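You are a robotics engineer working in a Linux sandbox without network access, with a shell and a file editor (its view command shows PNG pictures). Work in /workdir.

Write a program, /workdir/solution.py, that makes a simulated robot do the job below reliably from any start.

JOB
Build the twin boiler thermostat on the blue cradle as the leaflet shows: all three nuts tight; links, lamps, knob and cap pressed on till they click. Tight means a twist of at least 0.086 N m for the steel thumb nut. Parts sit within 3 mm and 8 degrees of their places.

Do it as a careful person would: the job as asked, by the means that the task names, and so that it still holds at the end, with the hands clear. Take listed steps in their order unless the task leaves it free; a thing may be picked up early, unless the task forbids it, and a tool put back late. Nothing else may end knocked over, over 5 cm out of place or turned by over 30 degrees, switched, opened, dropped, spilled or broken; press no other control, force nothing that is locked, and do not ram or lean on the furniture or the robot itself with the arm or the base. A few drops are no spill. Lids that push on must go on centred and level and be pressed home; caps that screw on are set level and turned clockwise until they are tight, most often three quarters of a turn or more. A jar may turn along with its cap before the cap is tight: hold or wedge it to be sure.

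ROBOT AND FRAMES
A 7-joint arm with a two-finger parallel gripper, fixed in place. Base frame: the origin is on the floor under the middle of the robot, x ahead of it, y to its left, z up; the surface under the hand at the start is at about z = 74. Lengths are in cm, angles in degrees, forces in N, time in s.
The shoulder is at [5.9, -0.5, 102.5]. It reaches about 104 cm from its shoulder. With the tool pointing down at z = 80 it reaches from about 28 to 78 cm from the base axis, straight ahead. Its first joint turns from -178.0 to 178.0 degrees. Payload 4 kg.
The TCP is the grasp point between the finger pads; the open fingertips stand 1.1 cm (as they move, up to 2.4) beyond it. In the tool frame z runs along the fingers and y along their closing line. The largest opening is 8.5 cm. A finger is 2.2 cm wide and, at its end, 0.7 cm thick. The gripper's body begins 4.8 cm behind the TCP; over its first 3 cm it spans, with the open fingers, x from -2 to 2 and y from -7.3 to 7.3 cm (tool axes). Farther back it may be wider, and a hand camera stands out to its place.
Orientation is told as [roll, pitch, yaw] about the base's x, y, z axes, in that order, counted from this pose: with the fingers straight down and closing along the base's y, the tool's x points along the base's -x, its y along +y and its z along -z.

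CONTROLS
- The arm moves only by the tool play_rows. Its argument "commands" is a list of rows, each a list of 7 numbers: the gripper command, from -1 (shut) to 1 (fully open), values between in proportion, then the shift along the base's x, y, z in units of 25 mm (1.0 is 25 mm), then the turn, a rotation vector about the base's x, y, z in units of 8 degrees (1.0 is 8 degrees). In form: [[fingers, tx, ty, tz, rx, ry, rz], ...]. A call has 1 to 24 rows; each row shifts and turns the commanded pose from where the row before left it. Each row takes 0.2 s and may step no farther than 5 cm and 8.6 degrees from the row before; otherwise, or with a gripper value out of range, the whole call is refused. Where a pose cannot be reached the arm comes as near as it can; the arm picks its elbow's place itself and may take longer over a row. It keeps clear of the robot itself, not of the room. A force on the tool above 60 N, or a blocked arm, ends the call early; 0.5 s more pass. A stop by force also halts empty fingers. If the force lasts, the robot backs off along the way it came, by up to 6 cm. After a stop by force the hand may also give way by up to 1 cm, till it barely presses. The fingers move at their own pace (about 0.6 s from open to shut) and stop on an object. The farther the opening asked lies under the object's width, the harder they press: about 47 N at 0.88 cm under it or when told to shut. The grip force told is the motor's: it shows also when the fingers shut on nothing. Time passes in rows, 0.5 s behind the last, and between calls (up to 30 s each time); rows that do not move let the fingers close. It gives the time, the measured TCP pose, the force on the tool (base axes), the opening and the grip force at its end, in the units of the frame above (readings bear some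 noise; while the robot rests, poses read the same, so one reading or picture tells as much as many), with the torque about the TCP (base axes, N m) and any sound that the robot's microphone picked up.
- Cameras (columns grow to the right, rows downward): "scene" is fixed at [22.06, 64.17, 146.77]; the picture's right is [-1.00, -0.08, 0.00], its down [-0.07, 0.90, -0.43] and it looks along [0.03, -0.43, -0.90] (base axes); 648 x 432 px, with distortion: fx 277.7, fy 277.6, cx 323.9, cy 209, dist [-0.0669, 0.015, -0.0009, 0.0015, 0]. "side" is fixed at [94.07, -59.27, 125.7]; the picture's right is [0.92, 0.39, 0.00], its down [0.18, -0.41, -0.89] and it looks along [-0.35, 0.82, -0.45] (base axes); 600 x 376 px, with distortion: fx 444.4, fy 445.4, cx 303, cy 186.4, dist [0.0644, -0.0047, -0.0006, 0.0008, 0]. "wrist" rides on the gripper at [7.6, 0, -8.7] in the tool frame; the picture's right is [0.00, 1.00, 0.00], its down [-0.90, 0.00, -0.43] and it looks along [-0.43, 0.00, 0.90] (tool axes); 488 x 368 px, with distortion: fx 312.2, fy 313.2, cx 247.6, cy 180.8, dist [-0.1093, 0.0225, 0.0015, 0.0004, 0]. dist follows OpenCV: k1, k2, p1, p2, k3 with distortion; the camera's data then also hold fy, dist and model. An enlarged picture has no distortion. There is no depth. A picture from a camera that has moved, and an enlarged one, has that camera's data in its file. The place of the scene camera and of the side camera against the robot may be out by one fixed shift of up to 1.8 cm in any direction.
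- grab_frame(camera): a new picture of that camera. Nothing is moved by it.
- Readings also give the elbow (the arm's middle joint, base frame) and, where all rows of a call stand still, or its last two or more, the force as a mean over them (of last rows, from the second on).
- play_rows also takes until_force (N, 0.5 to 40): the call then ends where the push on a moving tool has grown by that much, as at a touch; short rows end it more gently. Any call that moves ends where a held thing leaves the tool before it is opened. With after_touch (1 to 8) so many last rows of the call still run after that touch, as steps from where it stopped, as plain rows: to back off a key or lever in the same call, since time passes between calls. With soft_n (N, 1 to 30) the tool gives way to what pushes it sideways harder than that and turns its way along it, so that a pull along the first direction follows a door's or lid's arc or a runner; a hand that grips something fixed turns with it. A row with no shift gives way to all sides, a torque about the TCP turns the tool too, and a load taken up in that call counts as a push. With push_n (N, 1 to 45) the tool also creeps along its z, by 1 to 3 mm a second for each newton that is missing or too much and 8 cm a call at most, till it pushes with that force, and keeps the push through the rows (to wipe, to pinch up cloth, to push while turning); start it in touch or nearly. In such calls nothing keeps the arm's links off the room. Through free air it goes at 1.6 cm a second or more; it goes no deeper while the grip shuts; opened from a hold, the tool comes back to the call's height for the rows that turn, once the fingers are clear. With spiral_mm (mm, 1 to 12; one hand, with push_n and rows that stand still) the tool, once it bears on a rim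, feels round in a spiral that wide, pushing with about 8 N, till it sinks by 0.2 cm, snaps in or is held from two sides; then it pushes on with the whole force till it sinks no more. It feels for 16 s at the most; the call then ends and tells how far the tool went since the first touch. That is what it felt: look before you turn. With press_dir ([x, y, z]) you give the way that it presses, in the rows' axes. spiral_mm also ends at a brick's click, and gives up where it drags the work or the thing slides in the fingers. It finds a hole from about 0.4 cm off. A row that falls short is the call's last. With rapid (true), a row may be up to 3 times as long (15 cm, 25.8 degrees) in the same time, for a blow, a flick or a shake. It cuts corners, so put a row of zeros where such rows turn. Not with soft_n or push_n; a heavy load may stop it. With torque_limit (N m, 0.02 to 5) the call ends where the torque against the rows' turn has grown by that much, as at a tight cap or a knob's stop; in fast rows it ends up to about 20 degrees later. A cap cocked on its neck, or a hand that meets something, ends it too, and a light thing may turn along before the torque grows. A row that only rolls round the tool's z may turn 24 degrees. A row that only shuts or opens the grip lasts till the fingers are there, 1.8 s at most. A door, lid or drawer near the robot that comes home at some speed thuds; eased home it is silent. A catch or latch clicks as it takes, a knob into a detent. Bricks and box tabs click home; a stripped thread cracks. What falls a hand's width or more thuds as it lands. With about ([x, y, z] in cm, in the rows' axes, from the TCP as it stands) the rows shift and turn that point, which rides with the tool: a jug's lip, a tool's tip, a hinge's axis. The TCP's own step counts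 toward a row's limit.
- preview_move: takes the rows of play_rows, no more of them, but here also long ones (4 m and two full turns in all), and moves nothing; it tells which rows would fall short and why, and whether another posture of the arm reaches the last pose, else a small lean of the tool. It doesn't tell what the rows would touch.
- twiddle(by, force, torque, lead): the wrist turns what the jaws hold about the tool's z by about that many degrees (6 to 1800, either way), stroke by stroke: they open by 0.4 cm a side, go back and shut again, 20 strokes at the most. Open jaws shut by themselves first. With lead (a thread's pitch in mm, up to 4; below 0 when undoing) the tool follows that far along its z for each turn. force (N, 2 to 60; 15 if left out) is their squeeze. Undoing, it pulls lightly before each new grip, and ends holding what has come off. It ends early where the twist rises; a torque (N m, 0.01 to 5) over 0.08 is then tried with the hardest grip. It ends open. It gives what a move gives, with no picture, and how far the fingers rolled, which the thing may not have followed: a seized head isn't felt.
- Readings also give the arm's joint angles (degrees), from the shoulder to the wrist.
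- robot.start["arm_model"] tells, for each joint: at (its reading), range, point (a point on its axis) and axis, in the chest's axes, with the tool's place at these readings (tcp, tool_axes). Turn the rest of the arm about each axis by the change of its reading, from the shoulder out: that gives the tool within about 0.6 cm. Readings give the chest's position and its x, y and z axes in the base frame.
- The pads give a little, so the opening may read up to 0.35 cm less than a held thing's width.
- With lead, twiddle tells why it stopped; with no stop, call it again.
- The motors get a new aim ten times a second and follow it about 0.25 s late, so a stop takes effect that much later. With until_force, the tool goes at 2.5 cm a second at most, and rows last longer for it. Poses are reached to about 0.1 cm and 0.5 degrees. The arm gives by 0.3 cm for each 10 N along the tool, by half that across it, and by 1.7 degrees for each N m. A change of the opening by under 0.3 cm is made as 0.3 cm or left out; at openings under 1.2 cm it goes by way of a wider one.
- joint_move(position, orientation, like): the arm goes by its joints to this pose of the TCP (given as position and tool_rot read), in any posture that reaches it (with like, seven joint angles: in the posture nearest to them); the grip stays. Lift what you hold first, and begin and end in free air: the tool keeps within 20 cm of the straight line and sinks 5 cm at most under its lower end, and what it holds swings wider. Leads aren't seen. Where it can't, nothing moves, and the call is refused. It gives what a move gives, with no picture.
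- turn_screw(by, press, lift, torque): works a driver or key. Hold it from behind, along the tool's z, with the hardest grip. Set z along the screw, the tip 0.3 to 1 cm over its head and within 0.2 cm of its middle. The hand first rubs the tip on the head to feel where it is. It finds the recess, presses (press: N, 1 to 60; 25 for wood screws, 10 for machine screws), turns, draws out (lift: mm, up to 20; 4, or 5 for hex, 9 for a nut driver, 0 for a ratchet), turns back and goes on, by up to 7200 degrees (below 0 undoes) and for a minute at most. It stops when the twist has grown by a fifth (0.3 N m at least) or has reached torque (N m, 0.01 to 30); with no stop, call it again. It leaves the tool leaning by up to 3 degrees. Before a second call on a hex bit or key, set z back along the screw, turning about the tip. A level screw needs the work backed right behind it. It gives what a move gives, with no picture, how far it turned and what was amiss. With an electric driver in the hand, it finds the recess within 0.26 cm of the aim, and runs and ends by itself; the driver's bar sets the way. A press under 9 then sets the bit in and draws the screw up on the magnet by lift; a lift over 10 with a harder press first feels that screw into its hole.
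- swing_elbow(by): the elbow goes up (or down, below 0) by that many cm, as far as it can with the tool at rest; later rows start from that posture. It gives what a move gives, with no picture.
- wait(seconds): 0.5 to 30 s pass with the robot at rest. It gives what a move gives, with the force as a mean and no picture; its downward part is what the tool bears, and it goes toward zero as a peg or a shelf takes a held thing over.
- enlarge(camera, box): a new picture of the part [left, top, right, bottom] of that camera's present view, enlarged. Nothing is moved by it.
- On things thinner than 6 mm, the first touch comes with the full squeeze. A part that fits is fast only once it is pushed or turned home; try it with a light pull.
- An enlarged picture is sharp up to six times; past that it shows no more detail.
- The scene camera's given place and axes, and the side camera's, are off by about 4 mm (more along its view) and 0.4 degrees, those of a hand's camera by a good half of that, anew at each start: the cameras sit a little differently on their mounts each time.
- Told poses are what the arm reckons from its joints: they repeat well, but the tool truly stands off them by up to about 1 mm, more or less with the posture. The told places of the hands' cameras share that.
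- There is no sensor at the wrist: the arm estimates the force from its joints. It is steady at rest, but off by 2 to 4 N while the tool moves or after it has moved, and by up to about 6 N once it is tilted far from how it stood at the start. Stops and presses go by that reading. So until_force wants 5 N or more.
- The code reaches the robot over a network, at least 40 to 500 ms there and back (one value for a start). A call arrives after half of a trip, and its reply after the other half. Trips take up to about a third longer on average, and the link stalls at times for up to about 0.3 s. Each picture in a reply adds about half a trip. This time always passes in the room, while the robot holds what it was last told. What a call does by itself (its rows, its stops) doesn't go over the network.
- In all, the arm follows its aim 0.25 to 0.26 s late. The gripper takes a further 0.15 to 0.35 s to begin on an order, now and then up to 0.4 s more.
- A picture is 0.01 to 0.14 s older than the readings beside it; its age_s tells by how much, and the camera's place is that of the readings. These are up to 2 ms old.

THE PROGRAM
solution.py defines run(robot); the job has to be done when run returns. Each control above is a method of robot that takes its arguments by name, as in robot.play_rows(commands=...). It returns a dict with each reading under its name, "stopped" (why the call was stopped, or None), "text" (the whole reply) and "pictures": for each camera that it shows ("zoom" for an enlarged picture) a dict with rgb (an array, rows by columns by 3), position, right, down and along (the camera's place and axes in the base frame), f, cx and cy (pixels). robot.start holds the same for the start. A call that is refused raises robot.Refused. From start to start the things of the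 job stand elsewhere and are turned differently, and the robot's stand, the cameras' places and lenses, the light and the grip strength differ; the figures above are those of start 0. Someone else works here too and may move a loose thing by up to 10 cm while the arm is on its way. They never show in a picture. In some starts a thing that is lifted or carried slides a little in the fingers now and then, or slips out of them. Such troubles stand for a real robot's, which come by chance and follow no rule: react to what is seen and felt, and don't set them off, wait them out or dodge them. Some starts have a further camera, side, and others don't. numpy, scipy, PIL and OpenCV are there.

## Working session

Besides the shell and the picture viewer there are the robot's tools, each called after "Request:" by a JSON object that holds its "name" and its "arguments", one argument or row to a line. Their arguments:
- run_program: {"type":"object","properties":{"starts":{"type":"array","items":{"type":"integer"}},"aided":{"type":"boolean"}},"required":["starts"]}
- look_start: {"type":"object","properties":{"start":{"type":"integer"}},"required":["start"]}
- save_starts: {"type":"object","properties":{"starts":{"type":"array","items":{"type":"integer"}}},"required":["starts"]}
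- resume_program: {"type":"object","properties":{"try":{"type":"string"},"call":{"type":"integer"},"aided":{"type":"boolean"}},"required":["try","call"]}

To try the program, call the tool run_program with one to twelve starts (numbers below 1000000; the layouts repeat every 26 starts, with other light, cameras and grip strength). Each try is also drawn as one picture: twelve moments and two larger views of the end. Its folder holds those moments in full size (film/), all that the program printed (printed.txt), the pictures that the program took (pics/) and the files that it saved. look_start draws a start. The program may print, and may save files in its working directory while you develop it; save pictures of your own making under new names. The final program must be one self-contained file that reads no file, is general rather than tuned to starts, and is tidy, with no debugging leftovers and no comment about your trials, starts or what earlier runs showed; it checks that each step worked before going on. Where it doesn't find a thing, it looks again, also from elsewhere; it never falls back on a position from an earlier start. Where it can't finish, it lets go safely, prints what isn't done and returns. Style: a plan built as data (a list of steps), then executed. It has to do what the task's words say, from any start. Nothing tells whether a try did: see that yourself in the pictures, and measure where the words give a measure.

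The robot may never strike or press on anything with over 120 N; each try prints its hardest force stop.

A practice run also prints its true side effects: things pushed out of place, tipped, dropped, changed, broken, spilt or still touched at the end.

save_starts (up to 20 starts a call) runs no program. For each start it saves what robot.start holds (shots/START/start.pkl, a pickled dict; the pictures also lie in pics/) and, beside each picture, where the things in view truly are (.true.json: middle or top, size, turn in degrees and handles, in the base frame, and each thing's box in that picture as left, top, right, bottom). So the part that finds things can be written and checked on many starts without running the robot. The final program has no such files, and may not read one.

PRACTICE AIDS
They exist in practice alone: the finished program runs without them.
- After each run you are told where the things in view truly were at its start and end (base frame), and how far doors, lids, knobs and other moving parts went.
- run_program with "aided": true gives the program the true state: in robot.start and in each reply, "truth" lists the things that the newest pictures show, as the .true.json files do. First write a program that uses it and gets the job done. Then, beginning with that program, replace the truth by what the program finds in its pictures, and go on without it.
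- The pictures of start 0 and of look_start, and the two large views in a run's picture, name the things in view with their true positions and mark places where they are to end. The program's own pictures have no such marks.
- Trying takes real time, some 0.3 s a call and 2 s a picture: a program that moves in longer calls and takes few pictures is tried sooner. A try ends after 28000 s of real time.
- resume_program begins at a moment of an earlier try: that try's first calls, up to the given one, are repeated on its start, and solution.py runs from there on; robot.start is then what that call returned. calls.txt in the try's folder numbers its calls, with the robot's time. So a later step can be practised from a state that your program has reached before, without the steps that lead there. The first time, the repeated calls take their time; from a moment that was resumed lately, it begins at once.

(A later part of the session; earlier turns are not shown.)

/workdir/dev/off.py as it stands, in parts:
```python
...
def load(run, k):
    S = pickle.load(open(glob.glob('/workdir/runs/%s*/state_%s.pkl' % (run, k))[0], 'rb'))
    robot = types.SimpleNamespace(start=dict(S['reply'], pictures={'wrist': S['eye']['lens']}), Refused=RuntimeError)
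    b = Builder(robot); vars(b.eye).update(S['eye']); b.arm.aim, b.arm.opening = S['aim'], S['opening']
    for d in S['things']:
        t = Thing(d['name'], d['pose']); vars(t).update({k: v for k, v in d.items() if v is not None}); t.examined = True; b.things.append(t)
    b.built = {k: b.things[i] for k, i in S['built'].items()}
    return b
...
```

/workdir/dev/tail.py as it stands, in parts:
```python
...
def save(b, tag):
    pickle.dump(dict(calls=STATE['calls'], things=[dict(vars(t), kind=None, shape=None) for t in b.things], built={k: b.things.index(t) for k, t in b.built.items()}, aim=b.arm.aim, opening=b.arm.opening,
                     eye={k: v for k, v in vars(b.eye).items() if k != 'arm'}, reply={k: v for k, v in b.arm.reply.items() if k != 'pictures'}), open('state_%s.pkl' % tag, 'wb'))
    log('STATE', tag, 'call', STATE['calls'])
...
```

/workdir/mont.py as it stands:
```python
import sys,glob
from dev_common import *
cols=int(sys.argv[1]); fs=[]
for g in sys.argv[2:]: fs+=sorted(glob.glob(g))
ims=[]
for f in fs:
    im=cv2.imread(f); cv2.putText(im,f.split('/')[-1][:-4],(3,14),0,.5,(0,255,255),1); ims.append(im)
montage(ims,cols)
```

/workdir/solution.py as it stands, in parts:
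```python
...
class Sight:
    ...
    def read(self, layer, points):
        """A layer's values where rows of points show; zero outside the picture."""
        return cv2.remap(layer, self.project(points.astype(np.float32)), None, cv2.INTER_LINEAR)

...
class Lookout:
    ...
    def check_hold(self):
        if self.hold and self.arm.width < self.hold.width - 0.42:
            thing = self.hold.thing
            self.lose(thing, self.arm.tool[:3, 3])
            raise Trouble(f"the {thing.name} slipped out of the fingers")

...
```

View /workdir/v.png

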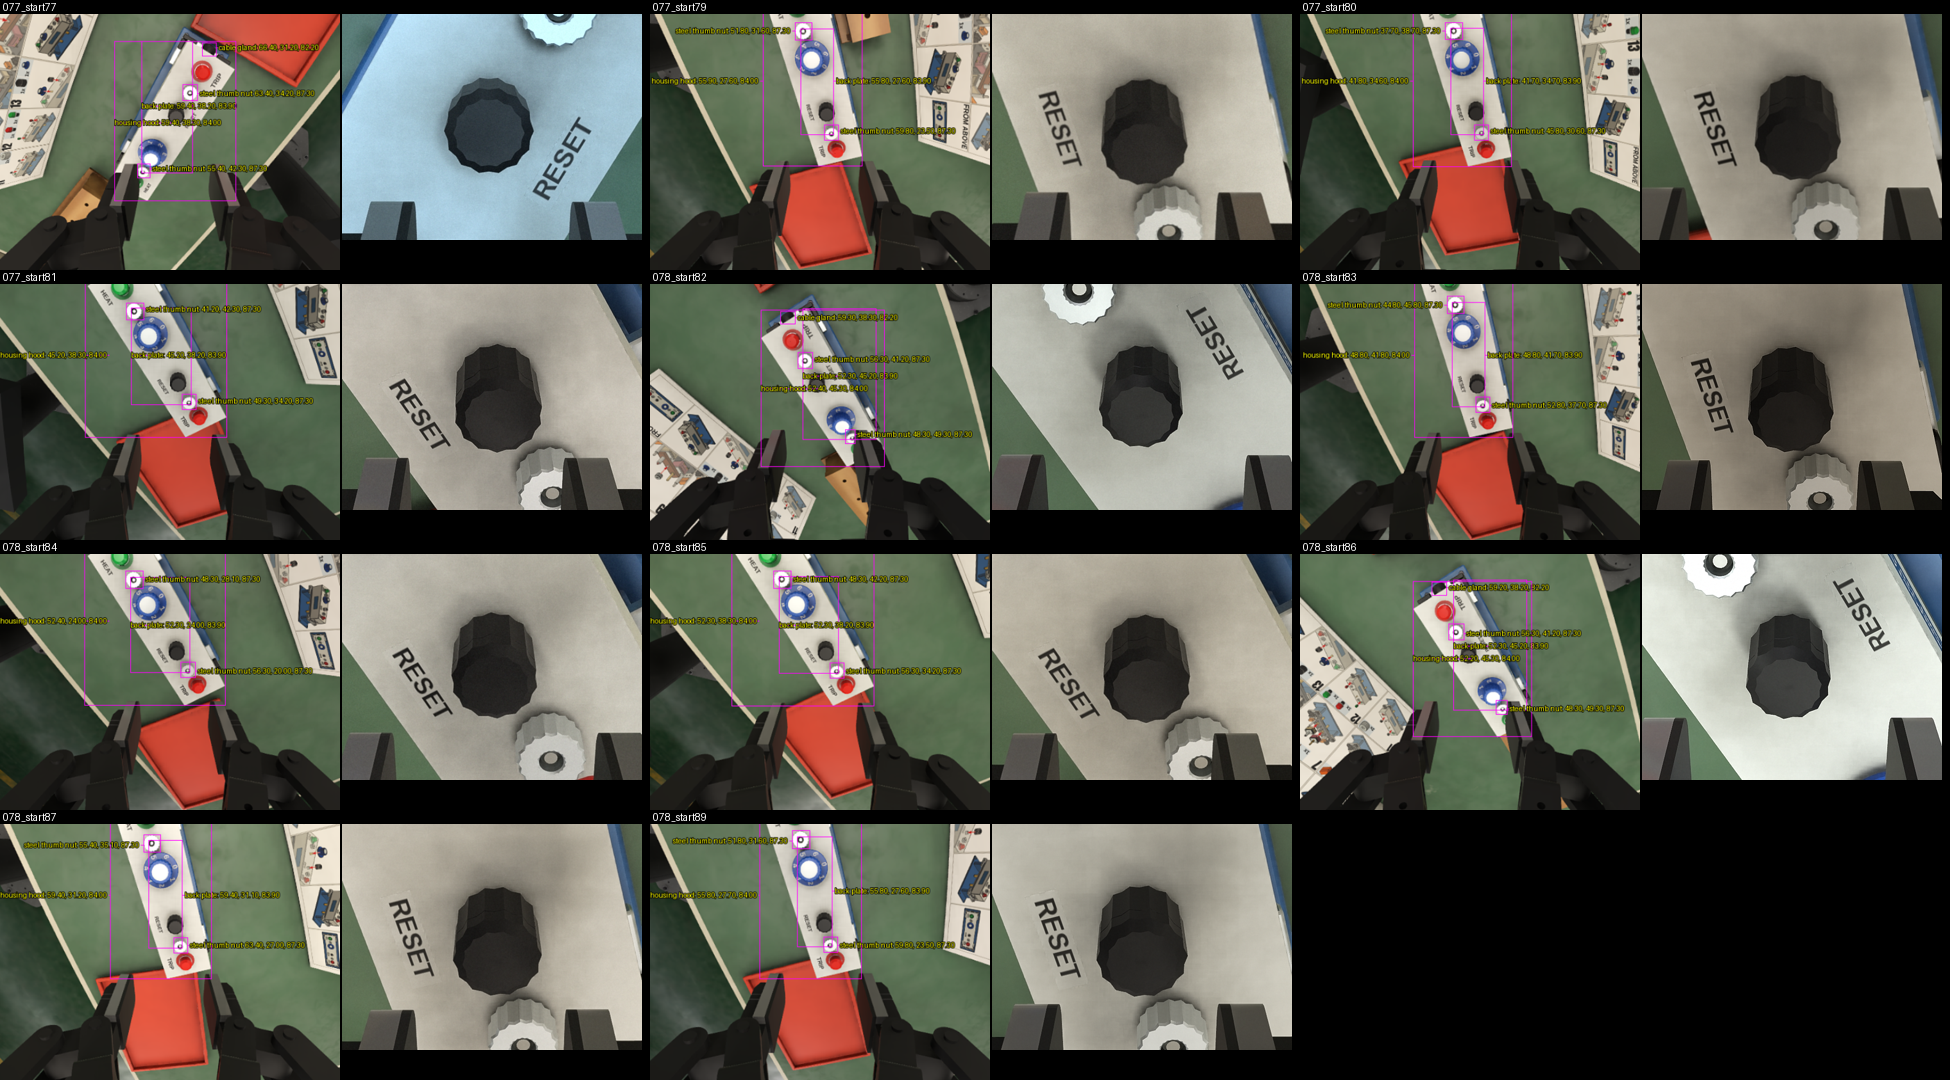

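View /workdir/runs/078_start88/film.png

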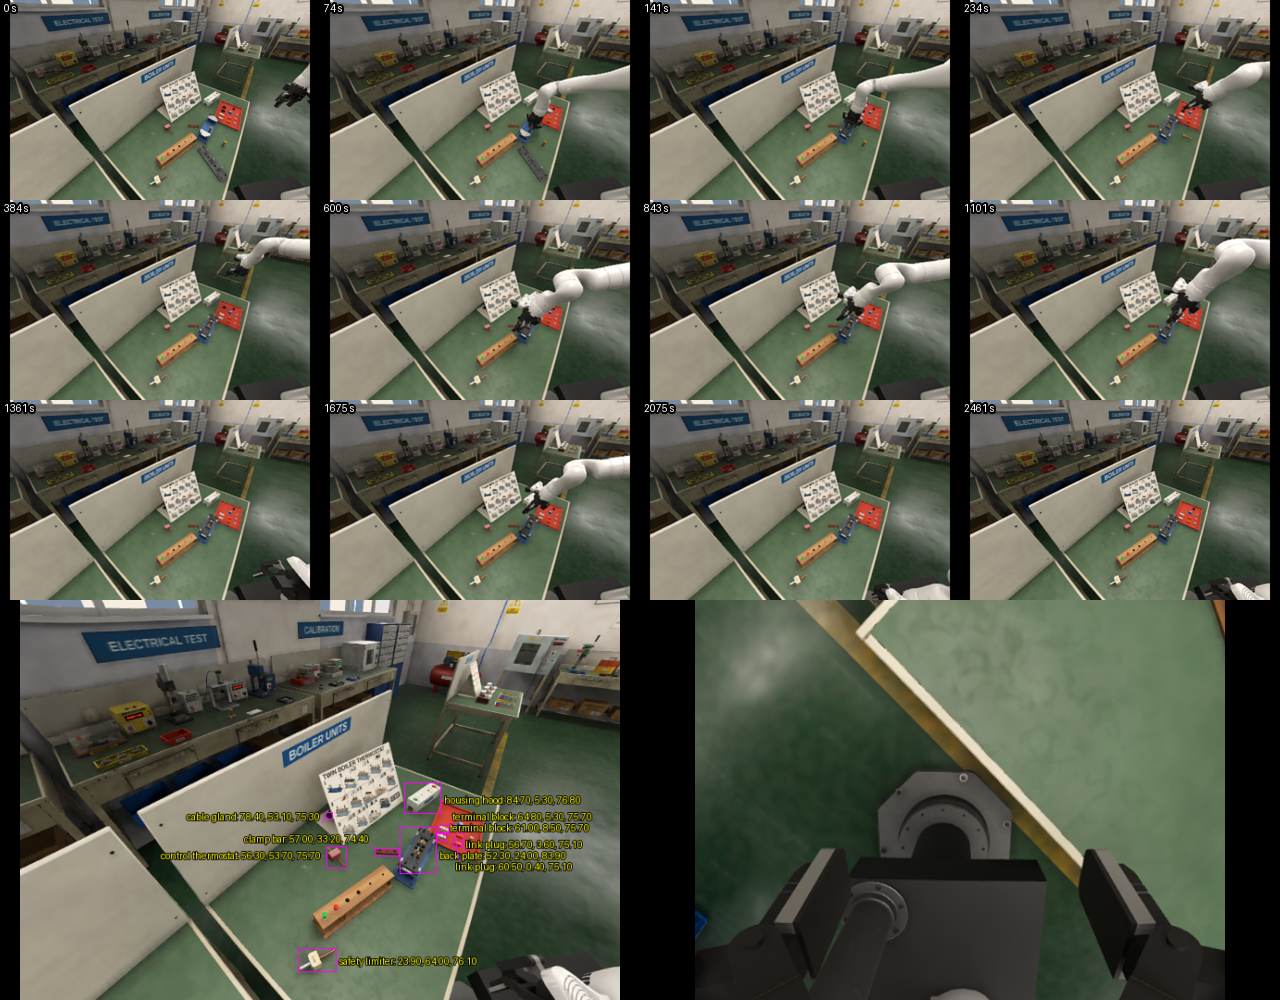

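```bash
cd /workdir; python3 - <<'E'
import glob,json
from PIL import Image, ImageDraw
r='runs/078_start88'
z=sorted(glob.glob(r+'/pics/*_zoom.png'),key=lambda f:int(f.split('/')[-1].split('_')[0]))
print(len(z))
for k,f in enumerate(z[:135]):
    d=json.load(open(f[:-4]+'.json'))
    if 21<k: print(k,f.split('/')[-1][:3],[round(v) for v in d['position']],round(d['f']),end=' | ')
E
grep -n "def route" -A48 src/e_planning.py
```

```text
896
22 046 [43, 43, 98] 292 | 23 047 [43, 43, 98] 752 | 24 059 [37, 33, 90] 281 | 25 067 [66, 27, 96] 298 | 26 069 [49, 10, 96] 300 | 27 072 [58, 18, 93] 281 | 28 080 [58, 19, 91] 281 | 29 083 [57, 18, 96] 281 | 30 086 [43, 25, 96] 1084 | 31 093 [45, 32, 99] 308 | 32 094 [45, 32, 99] 765 | 33 103 [45, 31, 98] 1281 | 34 107 [47, 49, 97] 1101 | 35 115 [38, 48, 112] 281 | 36 116 [38, 48, 112] 493 | 37 117 [38, 48, 112] 496 | 38 119 [40, 50, 104] 1131 | 39 122 [44, 56, 99] 1107 | 40 124 [47, 49, 97] 1100 | 41 135 [53, 21, 112] 281 | 42 136 [53, 21, 112] 493 | 43 137 [53, 21, 112] 496 | 44 139 [47, 13, 100] 793 | 45 141 [52, 15, 96] 890 | 46 144 [51, 21, 89] 767 | 47 152 [19, 50, 89] 597 | 48 160 [34, 46, 96] 1084 | 49 168 [49, 27, 99] 339 | 50 169 [49, 27, 99] 765 | 51 177 [49, 27, 98] 1270 | 52 181 [74, -3, 92] 1116 | 53 191 [47, 27, 112] 281 | 54 192 [47, 27, 112] 493 | 55 193 [47, 27, 112] 496 | 56 195 [61, 8, 118] 281 | 57 196 [60, 8, 118] 493 | 58 197 [60, 8, 118] 496 | 59 199 [47, 37, 118] 281 | 60 200 [47, 37, 118] 493 | 61 201 [47, 37, 118] 496 | 62 204 [19, 53, 118] 281 | 63 205 [19, 53, 118] 493 | 64 206 [19, 53, 118] 496 | 65 208 [18, 71, 118] 281 | 66 209 [18, 71, 118] 493 | 67 210 [18, 71, 118] 496 | 68 212 [47, 59, 118] 281 | 69 213 [47, 59, 118] 493 | 70 214 [47, 59, 118] 496 | 71 216 [70, 34, 118] 281 | 72 217 [70, 34, 118] 493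 | 73 218 [70, 34, 118] 496 | 74 220 [78, 3, 118] 281 | 75 222 [78, 3, 118] 493 | 76 223 [78, 3, 118] 496 | 77 225 [48, 0, 101] 962 | 78 227 [45, 0, 112] 281 | 79 228 [45, 0, 112] 493 | 80 229 [45, 0, 112] 496 | 81 232 [59, 13, 118] 281 | 82 233 [59, 13, 118] 493 | 83 234 [59, 13, 118] 496 | 84 236 [43, 41, 118] 281 | 85 237 [43, 41, 118] 493 | 86 238 [43, 41, 118] 496 | 87 240 [14, 54, 118] 281 | 88 241 [14, 54, 118] 493 | 89 242 [14, 54, 118] 496 | 90 244 [11, 72, 118] 281 | 91 245 [11, 72, 118] 493 | 92 246 [11, 72, 118] 496 | 93 248 [41, 63, 118] 281 | 94 249 [41, 63, 118] 493 | 95 250 [41, 63, 118] 496 | 96 253 [66, 40, 118] 281 | 97 254 [66, 40, 118] 493 | 98 255 [66, 40, 118] 496 | 99 257 [77, 10, 118] 281 | 100 258 [77, 10, 118] 493 | 101 259 [77, 10, 118] 496 | 102 261 [46, 2, 100] 956 | 103 264 [42, 2, 112] 281 | 104 265 [43, 2, 112] 493 | 105 266 [43, 2, 112] 496 | 106 268 [61, 2, 118] 281 | 107 269 [61, 2, 118] 493 | 108 270 [61, 2, 118] 496 | 109 272 [51, 32, 118] 281 | 110 273 [51, 32, 118] 493 | 111 274 [51, 32, 118] 496 | 112 276 [25, 52, 118] 281 | 113 277 [25, 52, 118] 493 | 114 278 [25, 52, 118] 496 | 115 280 [26, 69, 118] 281 | 116 281 [26, 69, 118] 493 | 117 282 [26, 69, 118] 496 | 118 284 [53, 54, 118] 281 | 119 285 [53, 54, 118] 493 | 120 287 [53, 54, 118] 496 | 121 289 [73, 27, 118] 281 | 122 290 [73, 27, 118] 493 | 123 291 [73, 27, 118] 496 | 124 293 [78, -5, 118] 281 | 125 294 [78, -5, 118] 493 | 126 295 [78, -5, 118] 496 | 127 299 [9, 40, 101] 974 | 128 302 [78, -7, 92] 1125 | 129 312 [44, 29, 112] 281 | 130 313 [44, 29, 112] 493 | 131 314 [44, 29, 112] 496 | 132 316 [59, 13, 118] 281 | 133 317 [59, 13, 118] 493 | 134 318 [59, 13, 118] 496 | 426:def route(start, goal, movers, obstacles, laden):
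427-    """A clear way for the tool, as low as may be."""
428-    margin = functools.partial(clearance, movers, obstacles)
429-
430-    def drawn_in(T, by):
431-        return moved(T, -by * unit((T[:3, 3] - SHOULDER) * [1, 1, 0]))
432-
433-    def need(T, most):
434-        return min([2.0] + [min(m, most) - 0.1 + 0.15 * norm(T[:2, 3] - end[:2, 3]) for end, m in ends])
435-
436-    ends = [(T, margin(T)) for T in (start, goal)]
437-    heights = [(h, h) for h in (0, 12, 15, 18, 21, 24, 28, 33, 40, 48)]
438-    if laden:
439-        heights += itertools.permutations((7, 10, 13, 16, 19, 22), 2)
440-    sidesteps = [moved(start, apply(turn(Z, bearing), 2 * X)) for bearing in range(0, 360, 45)]
441-    for first in [start] + sorted((T for T in sidesteps if margin(T) > 0.15), key=margin, reverse=True):
442-        for most, inward, pair in itertools.product((2.0, 0.5, 0.15), (0, 6, 14), sorted(heights, key=sum)):
443-            high = [raised(T, TABLE + height) for T, height in zip((first, goal), pair)]
444-            path = wrist_path([start, first, high[0], *(drawn_in(T, inward) for T in high if inward), high[1], goal])
445-            if (most < 0.2 or all(supple(T, 4) for T in path)) and all(margin(T) >= need(T, most) for T in path):
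446-                return path
447-    raise Trouble("there is no clear way for the hand")
```

```bash
cd /workdir; python3 - <<'E'
import glob,cv2,numpy as np
from PIL import Image, ImageDraw
runs=[r for r in sorted(glob.glob('runs/07[78]_start*')) if not r.endswith('88')]
W=Image.new('RGB',(1800,2*240))
for i,r in enumerate(runs):
    z=sorted(glob.glob(r+'/pics/*_zoom.png'),key=lambda f:int(f.split('/')[-1].split('_')[0]))
    best=None
    for f in z[::-1][:30]:
        a=cv2.imread(f).astype(int); g=((a[...,1]>1.6*a[...,2])&(a[...,1]>1.3*a[...,0])&(a[...,1]>90)).mean()
        if g>0.02: best=f; break
    x,y=300*(i%6),240*(i//6)
    if best: W.paste(Image.open(best).convert('RGB').resize((298,225)),(x,y+14))
    ImageDraw.Draw(W).text((x+3,y+1),r[5:]+' '+str(best and best[-12:]))
W.save('v.png')
E
```

```text
(no output)
```

View /workdir/v.png

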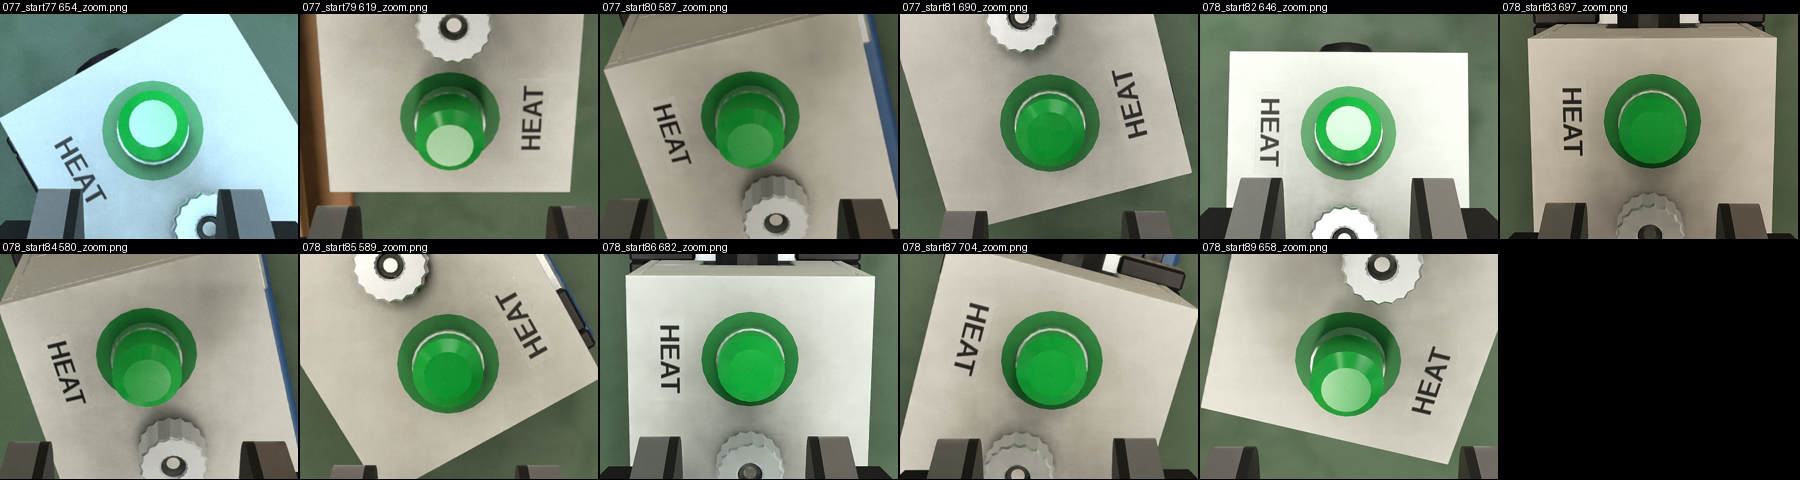

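```bash
cd /workdir; for r in runs/0[3-7]*_start*; do if ! grep -q "^DEV" $r/solution.py 2>/dev/null; then grep -H "slipped" $r/printed.txt 2>/dev/null; fi; done | sed 's#runs/##; s#/printed.txt##; s/ slipped out of the fingers//' > /tmp/sl.txt; wc -l < /tmp/sl.txt; sed 's/.*the //' /tmp/sl.txt | sort | uniq -c | sort -rn | tr '\n' ';'; echo; grep gland /tmp/sl.txt; n=0; for r in runs/0[3-7]*_start*; do grep -q "^DEV" $r/solution.py 2>/dev/null || n=$((n+1)); done; echo runs $n; grep -n "def gland_shape" -A12 src/b1_parts.py; sed -n '140,160p;255,266p' runs/078_start88/calls.txt | tr '\n' ';'; python3 mont.py 3 runs/078_start88/pics/{181,191,225,302,312,299}_zoom.png
```

```text
21
      4 sleeve;      4 plate;      3 knob;      3 gland;      2 nut;      1 link;      1 limiter;      1 hood;      1 cap;      1 bar;
055_start59:left gland: the gland
078_start88:left gland: the gland
078_start88:left gland: the gland
runs 49
99:def gland_shape():
100-    round_parts = [rod("black", [(0.534, -0.666), (0.688, -0.52), (0.688, 0)]),
101-                   rod("black", [(1.163, 0), (1.163, 0.952)], sides=6, phase=30),
102-                   rod("black", [(0.895, 0.5), (0.895, 1.642), (0.743, 1.932), (0.38, 2.052)])]
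103-    level = shift(z=1) @ turn(Y, 90)
104-    return Shape([block("black", 0.145, 1.493, (0, 2.0), 0.05)] + [s.placed(level) for s in round_parts],
105-                 [mark(apply(level, circle(0.38, 2.052, sides=14)), X)])
106-
107-
108-def terminal_shape():
109-    pins = [rod("brass", [(0.2, 1.0), (0.2, 2.49), (0.11, 2.6)], (0, 0.7 * s), 14) for s in BOTH]
110-    ports = [mark(apply(shift(0.708 * s, y, 0.99) @ turn(Y, 90), circle(0.25, 0, sides=14)), s * X)
111-             for s in BOTH for y in (-1.1, 0, 1.1)]
140 304.6 s enlarge;141 305.2 s enlarge;142 306.6 s play_rows;143 307.8 s play_rows;144 310.2 s play_rows;145 312.8 s play_rows;146 314.9 s play_rows;147 316.6 s play_rows;148 318.2 s play_rows;149 318.5 s enlarge;150 325.0 s play_rows;151 326.6 s play_rows;152 326.9 s enlarge;153 328.2 s play_rows;154 330.2 s play_rows;155 331.9 s play_rows;156 333.5 s play_rows;157 339.8 s play_rows;158 344.2 s play_rows;159 347.9 s play_rows;160 349.9 s play_rows;255 482.6 s enlarge;256 486.2 s play_rows;257 486.6 s enlarge;258 487.1 s enlarge;259 487.6 s enlarge;260 500.4 s play_rows;261 504.4 s play_rows;262 504.7 s enlarge;263 514.1 s play_rows;264 518.4 s play_rows;265 518.7 s enlarge;266 520.0 s play_rows;
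```

View /workdir/v.png

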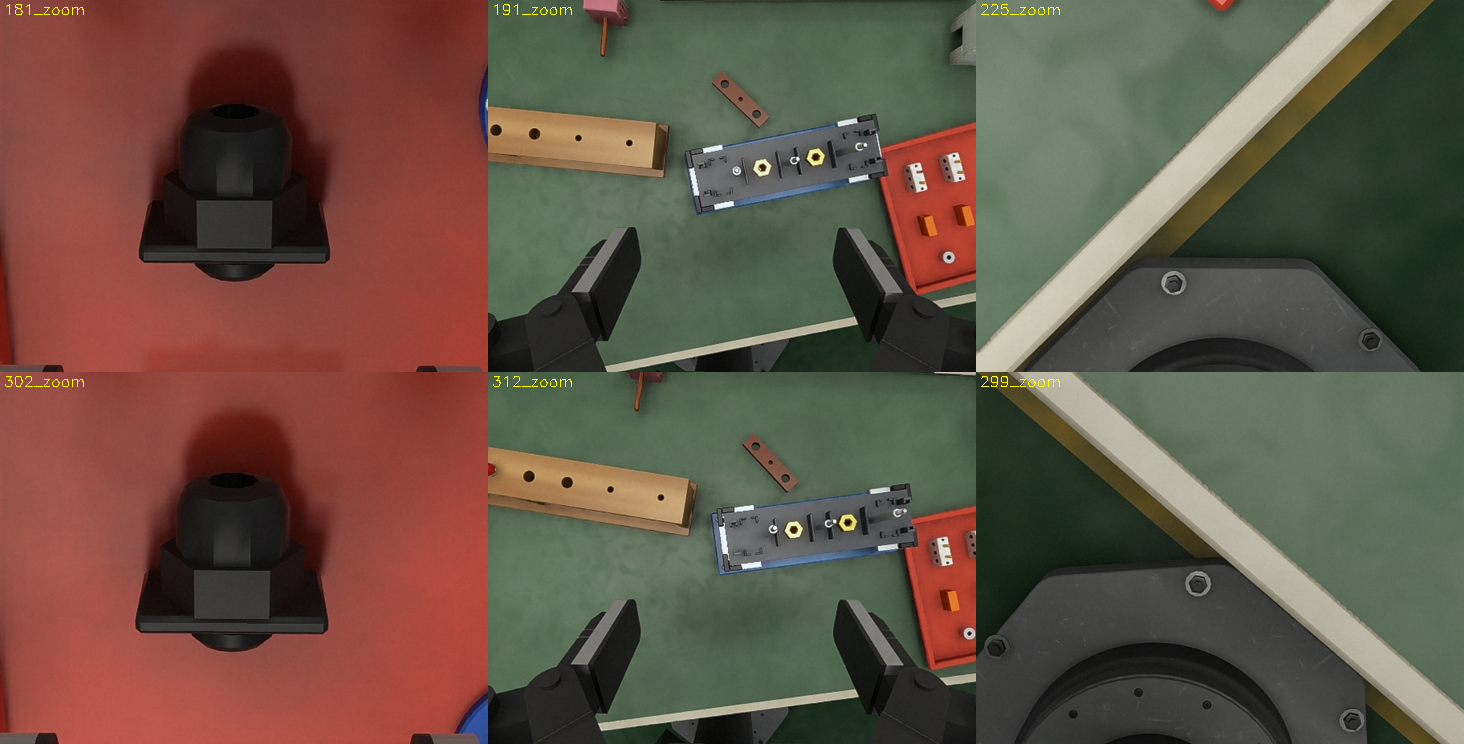

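```bash
cd /workdir; cmp solution.py runs/078_start89/solution.py && cmp solution.py runs/077_start80/solution.py && echo same-as-tried; head -22 solution.py; grep -n -i -E "open\(|pickle|truth|DEV|imwrite|debug|trial|/workdir|print\(" solution.py; python3 - <<'E'
import ast,re
s=open('/workdir/solution.py').read(); t=ast.parse(s)
names=[n.name for n in ast.walk(t) if isinstance(n,(ast.FunctionDef,ast.ClassDef))]
print('unused:',[n for n in names if len(re.findall(r'\b'+n+r'\b',s))<2 and n not in('run','__init__')], 'lines',s.count('\n'))
E
```

```text
same-as-tried
"""Builds the twin boiler thermostat on its cradle, in the order of the leaflet (see PLAN).

The hand's camera finds every thing by fitting its shape to pictures. Each part is taken, if need
be by way of the bench or the rack, measured in the fingers, lined up over its seat and lowered by
feel. A step counts as done once its part is seen in place, has clicked, or has been turned tight.
"""
import functools
import itertools
from collections import namedtuple

import cv2
import numpy as np
from scipy.spatial import ConvexHull
from scipy.spatial.transform import Rotation

# ---------------------------------------------------------------------------------------------
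# Poses (4 x 4 matrices, cm) and shapes (unions of convex solids)
# ---------------------------------------------------------------------------------------------
X, Y, Z = np.eye(3)


def unit(v):
1288:    def develop(self, shot, hold=None):
1308:        return self.develop(self.shoot(np.r_[centre - half, centre + half]), hold)
1886:        sights = [self.eye.develop(shot) for shot in shots]
1894:        self.take_stock([self.eye.develop(self.eye.shoot(box)) for box in TILES])
1984:            print(trouble)
2422:                print(f"{step.label}: {trouble}")
2431:            print(trouble)
2443:            print("Not done:", ", ".join(rest.label for rest in PLAN[number:]))
unused: [] lines 2445
```

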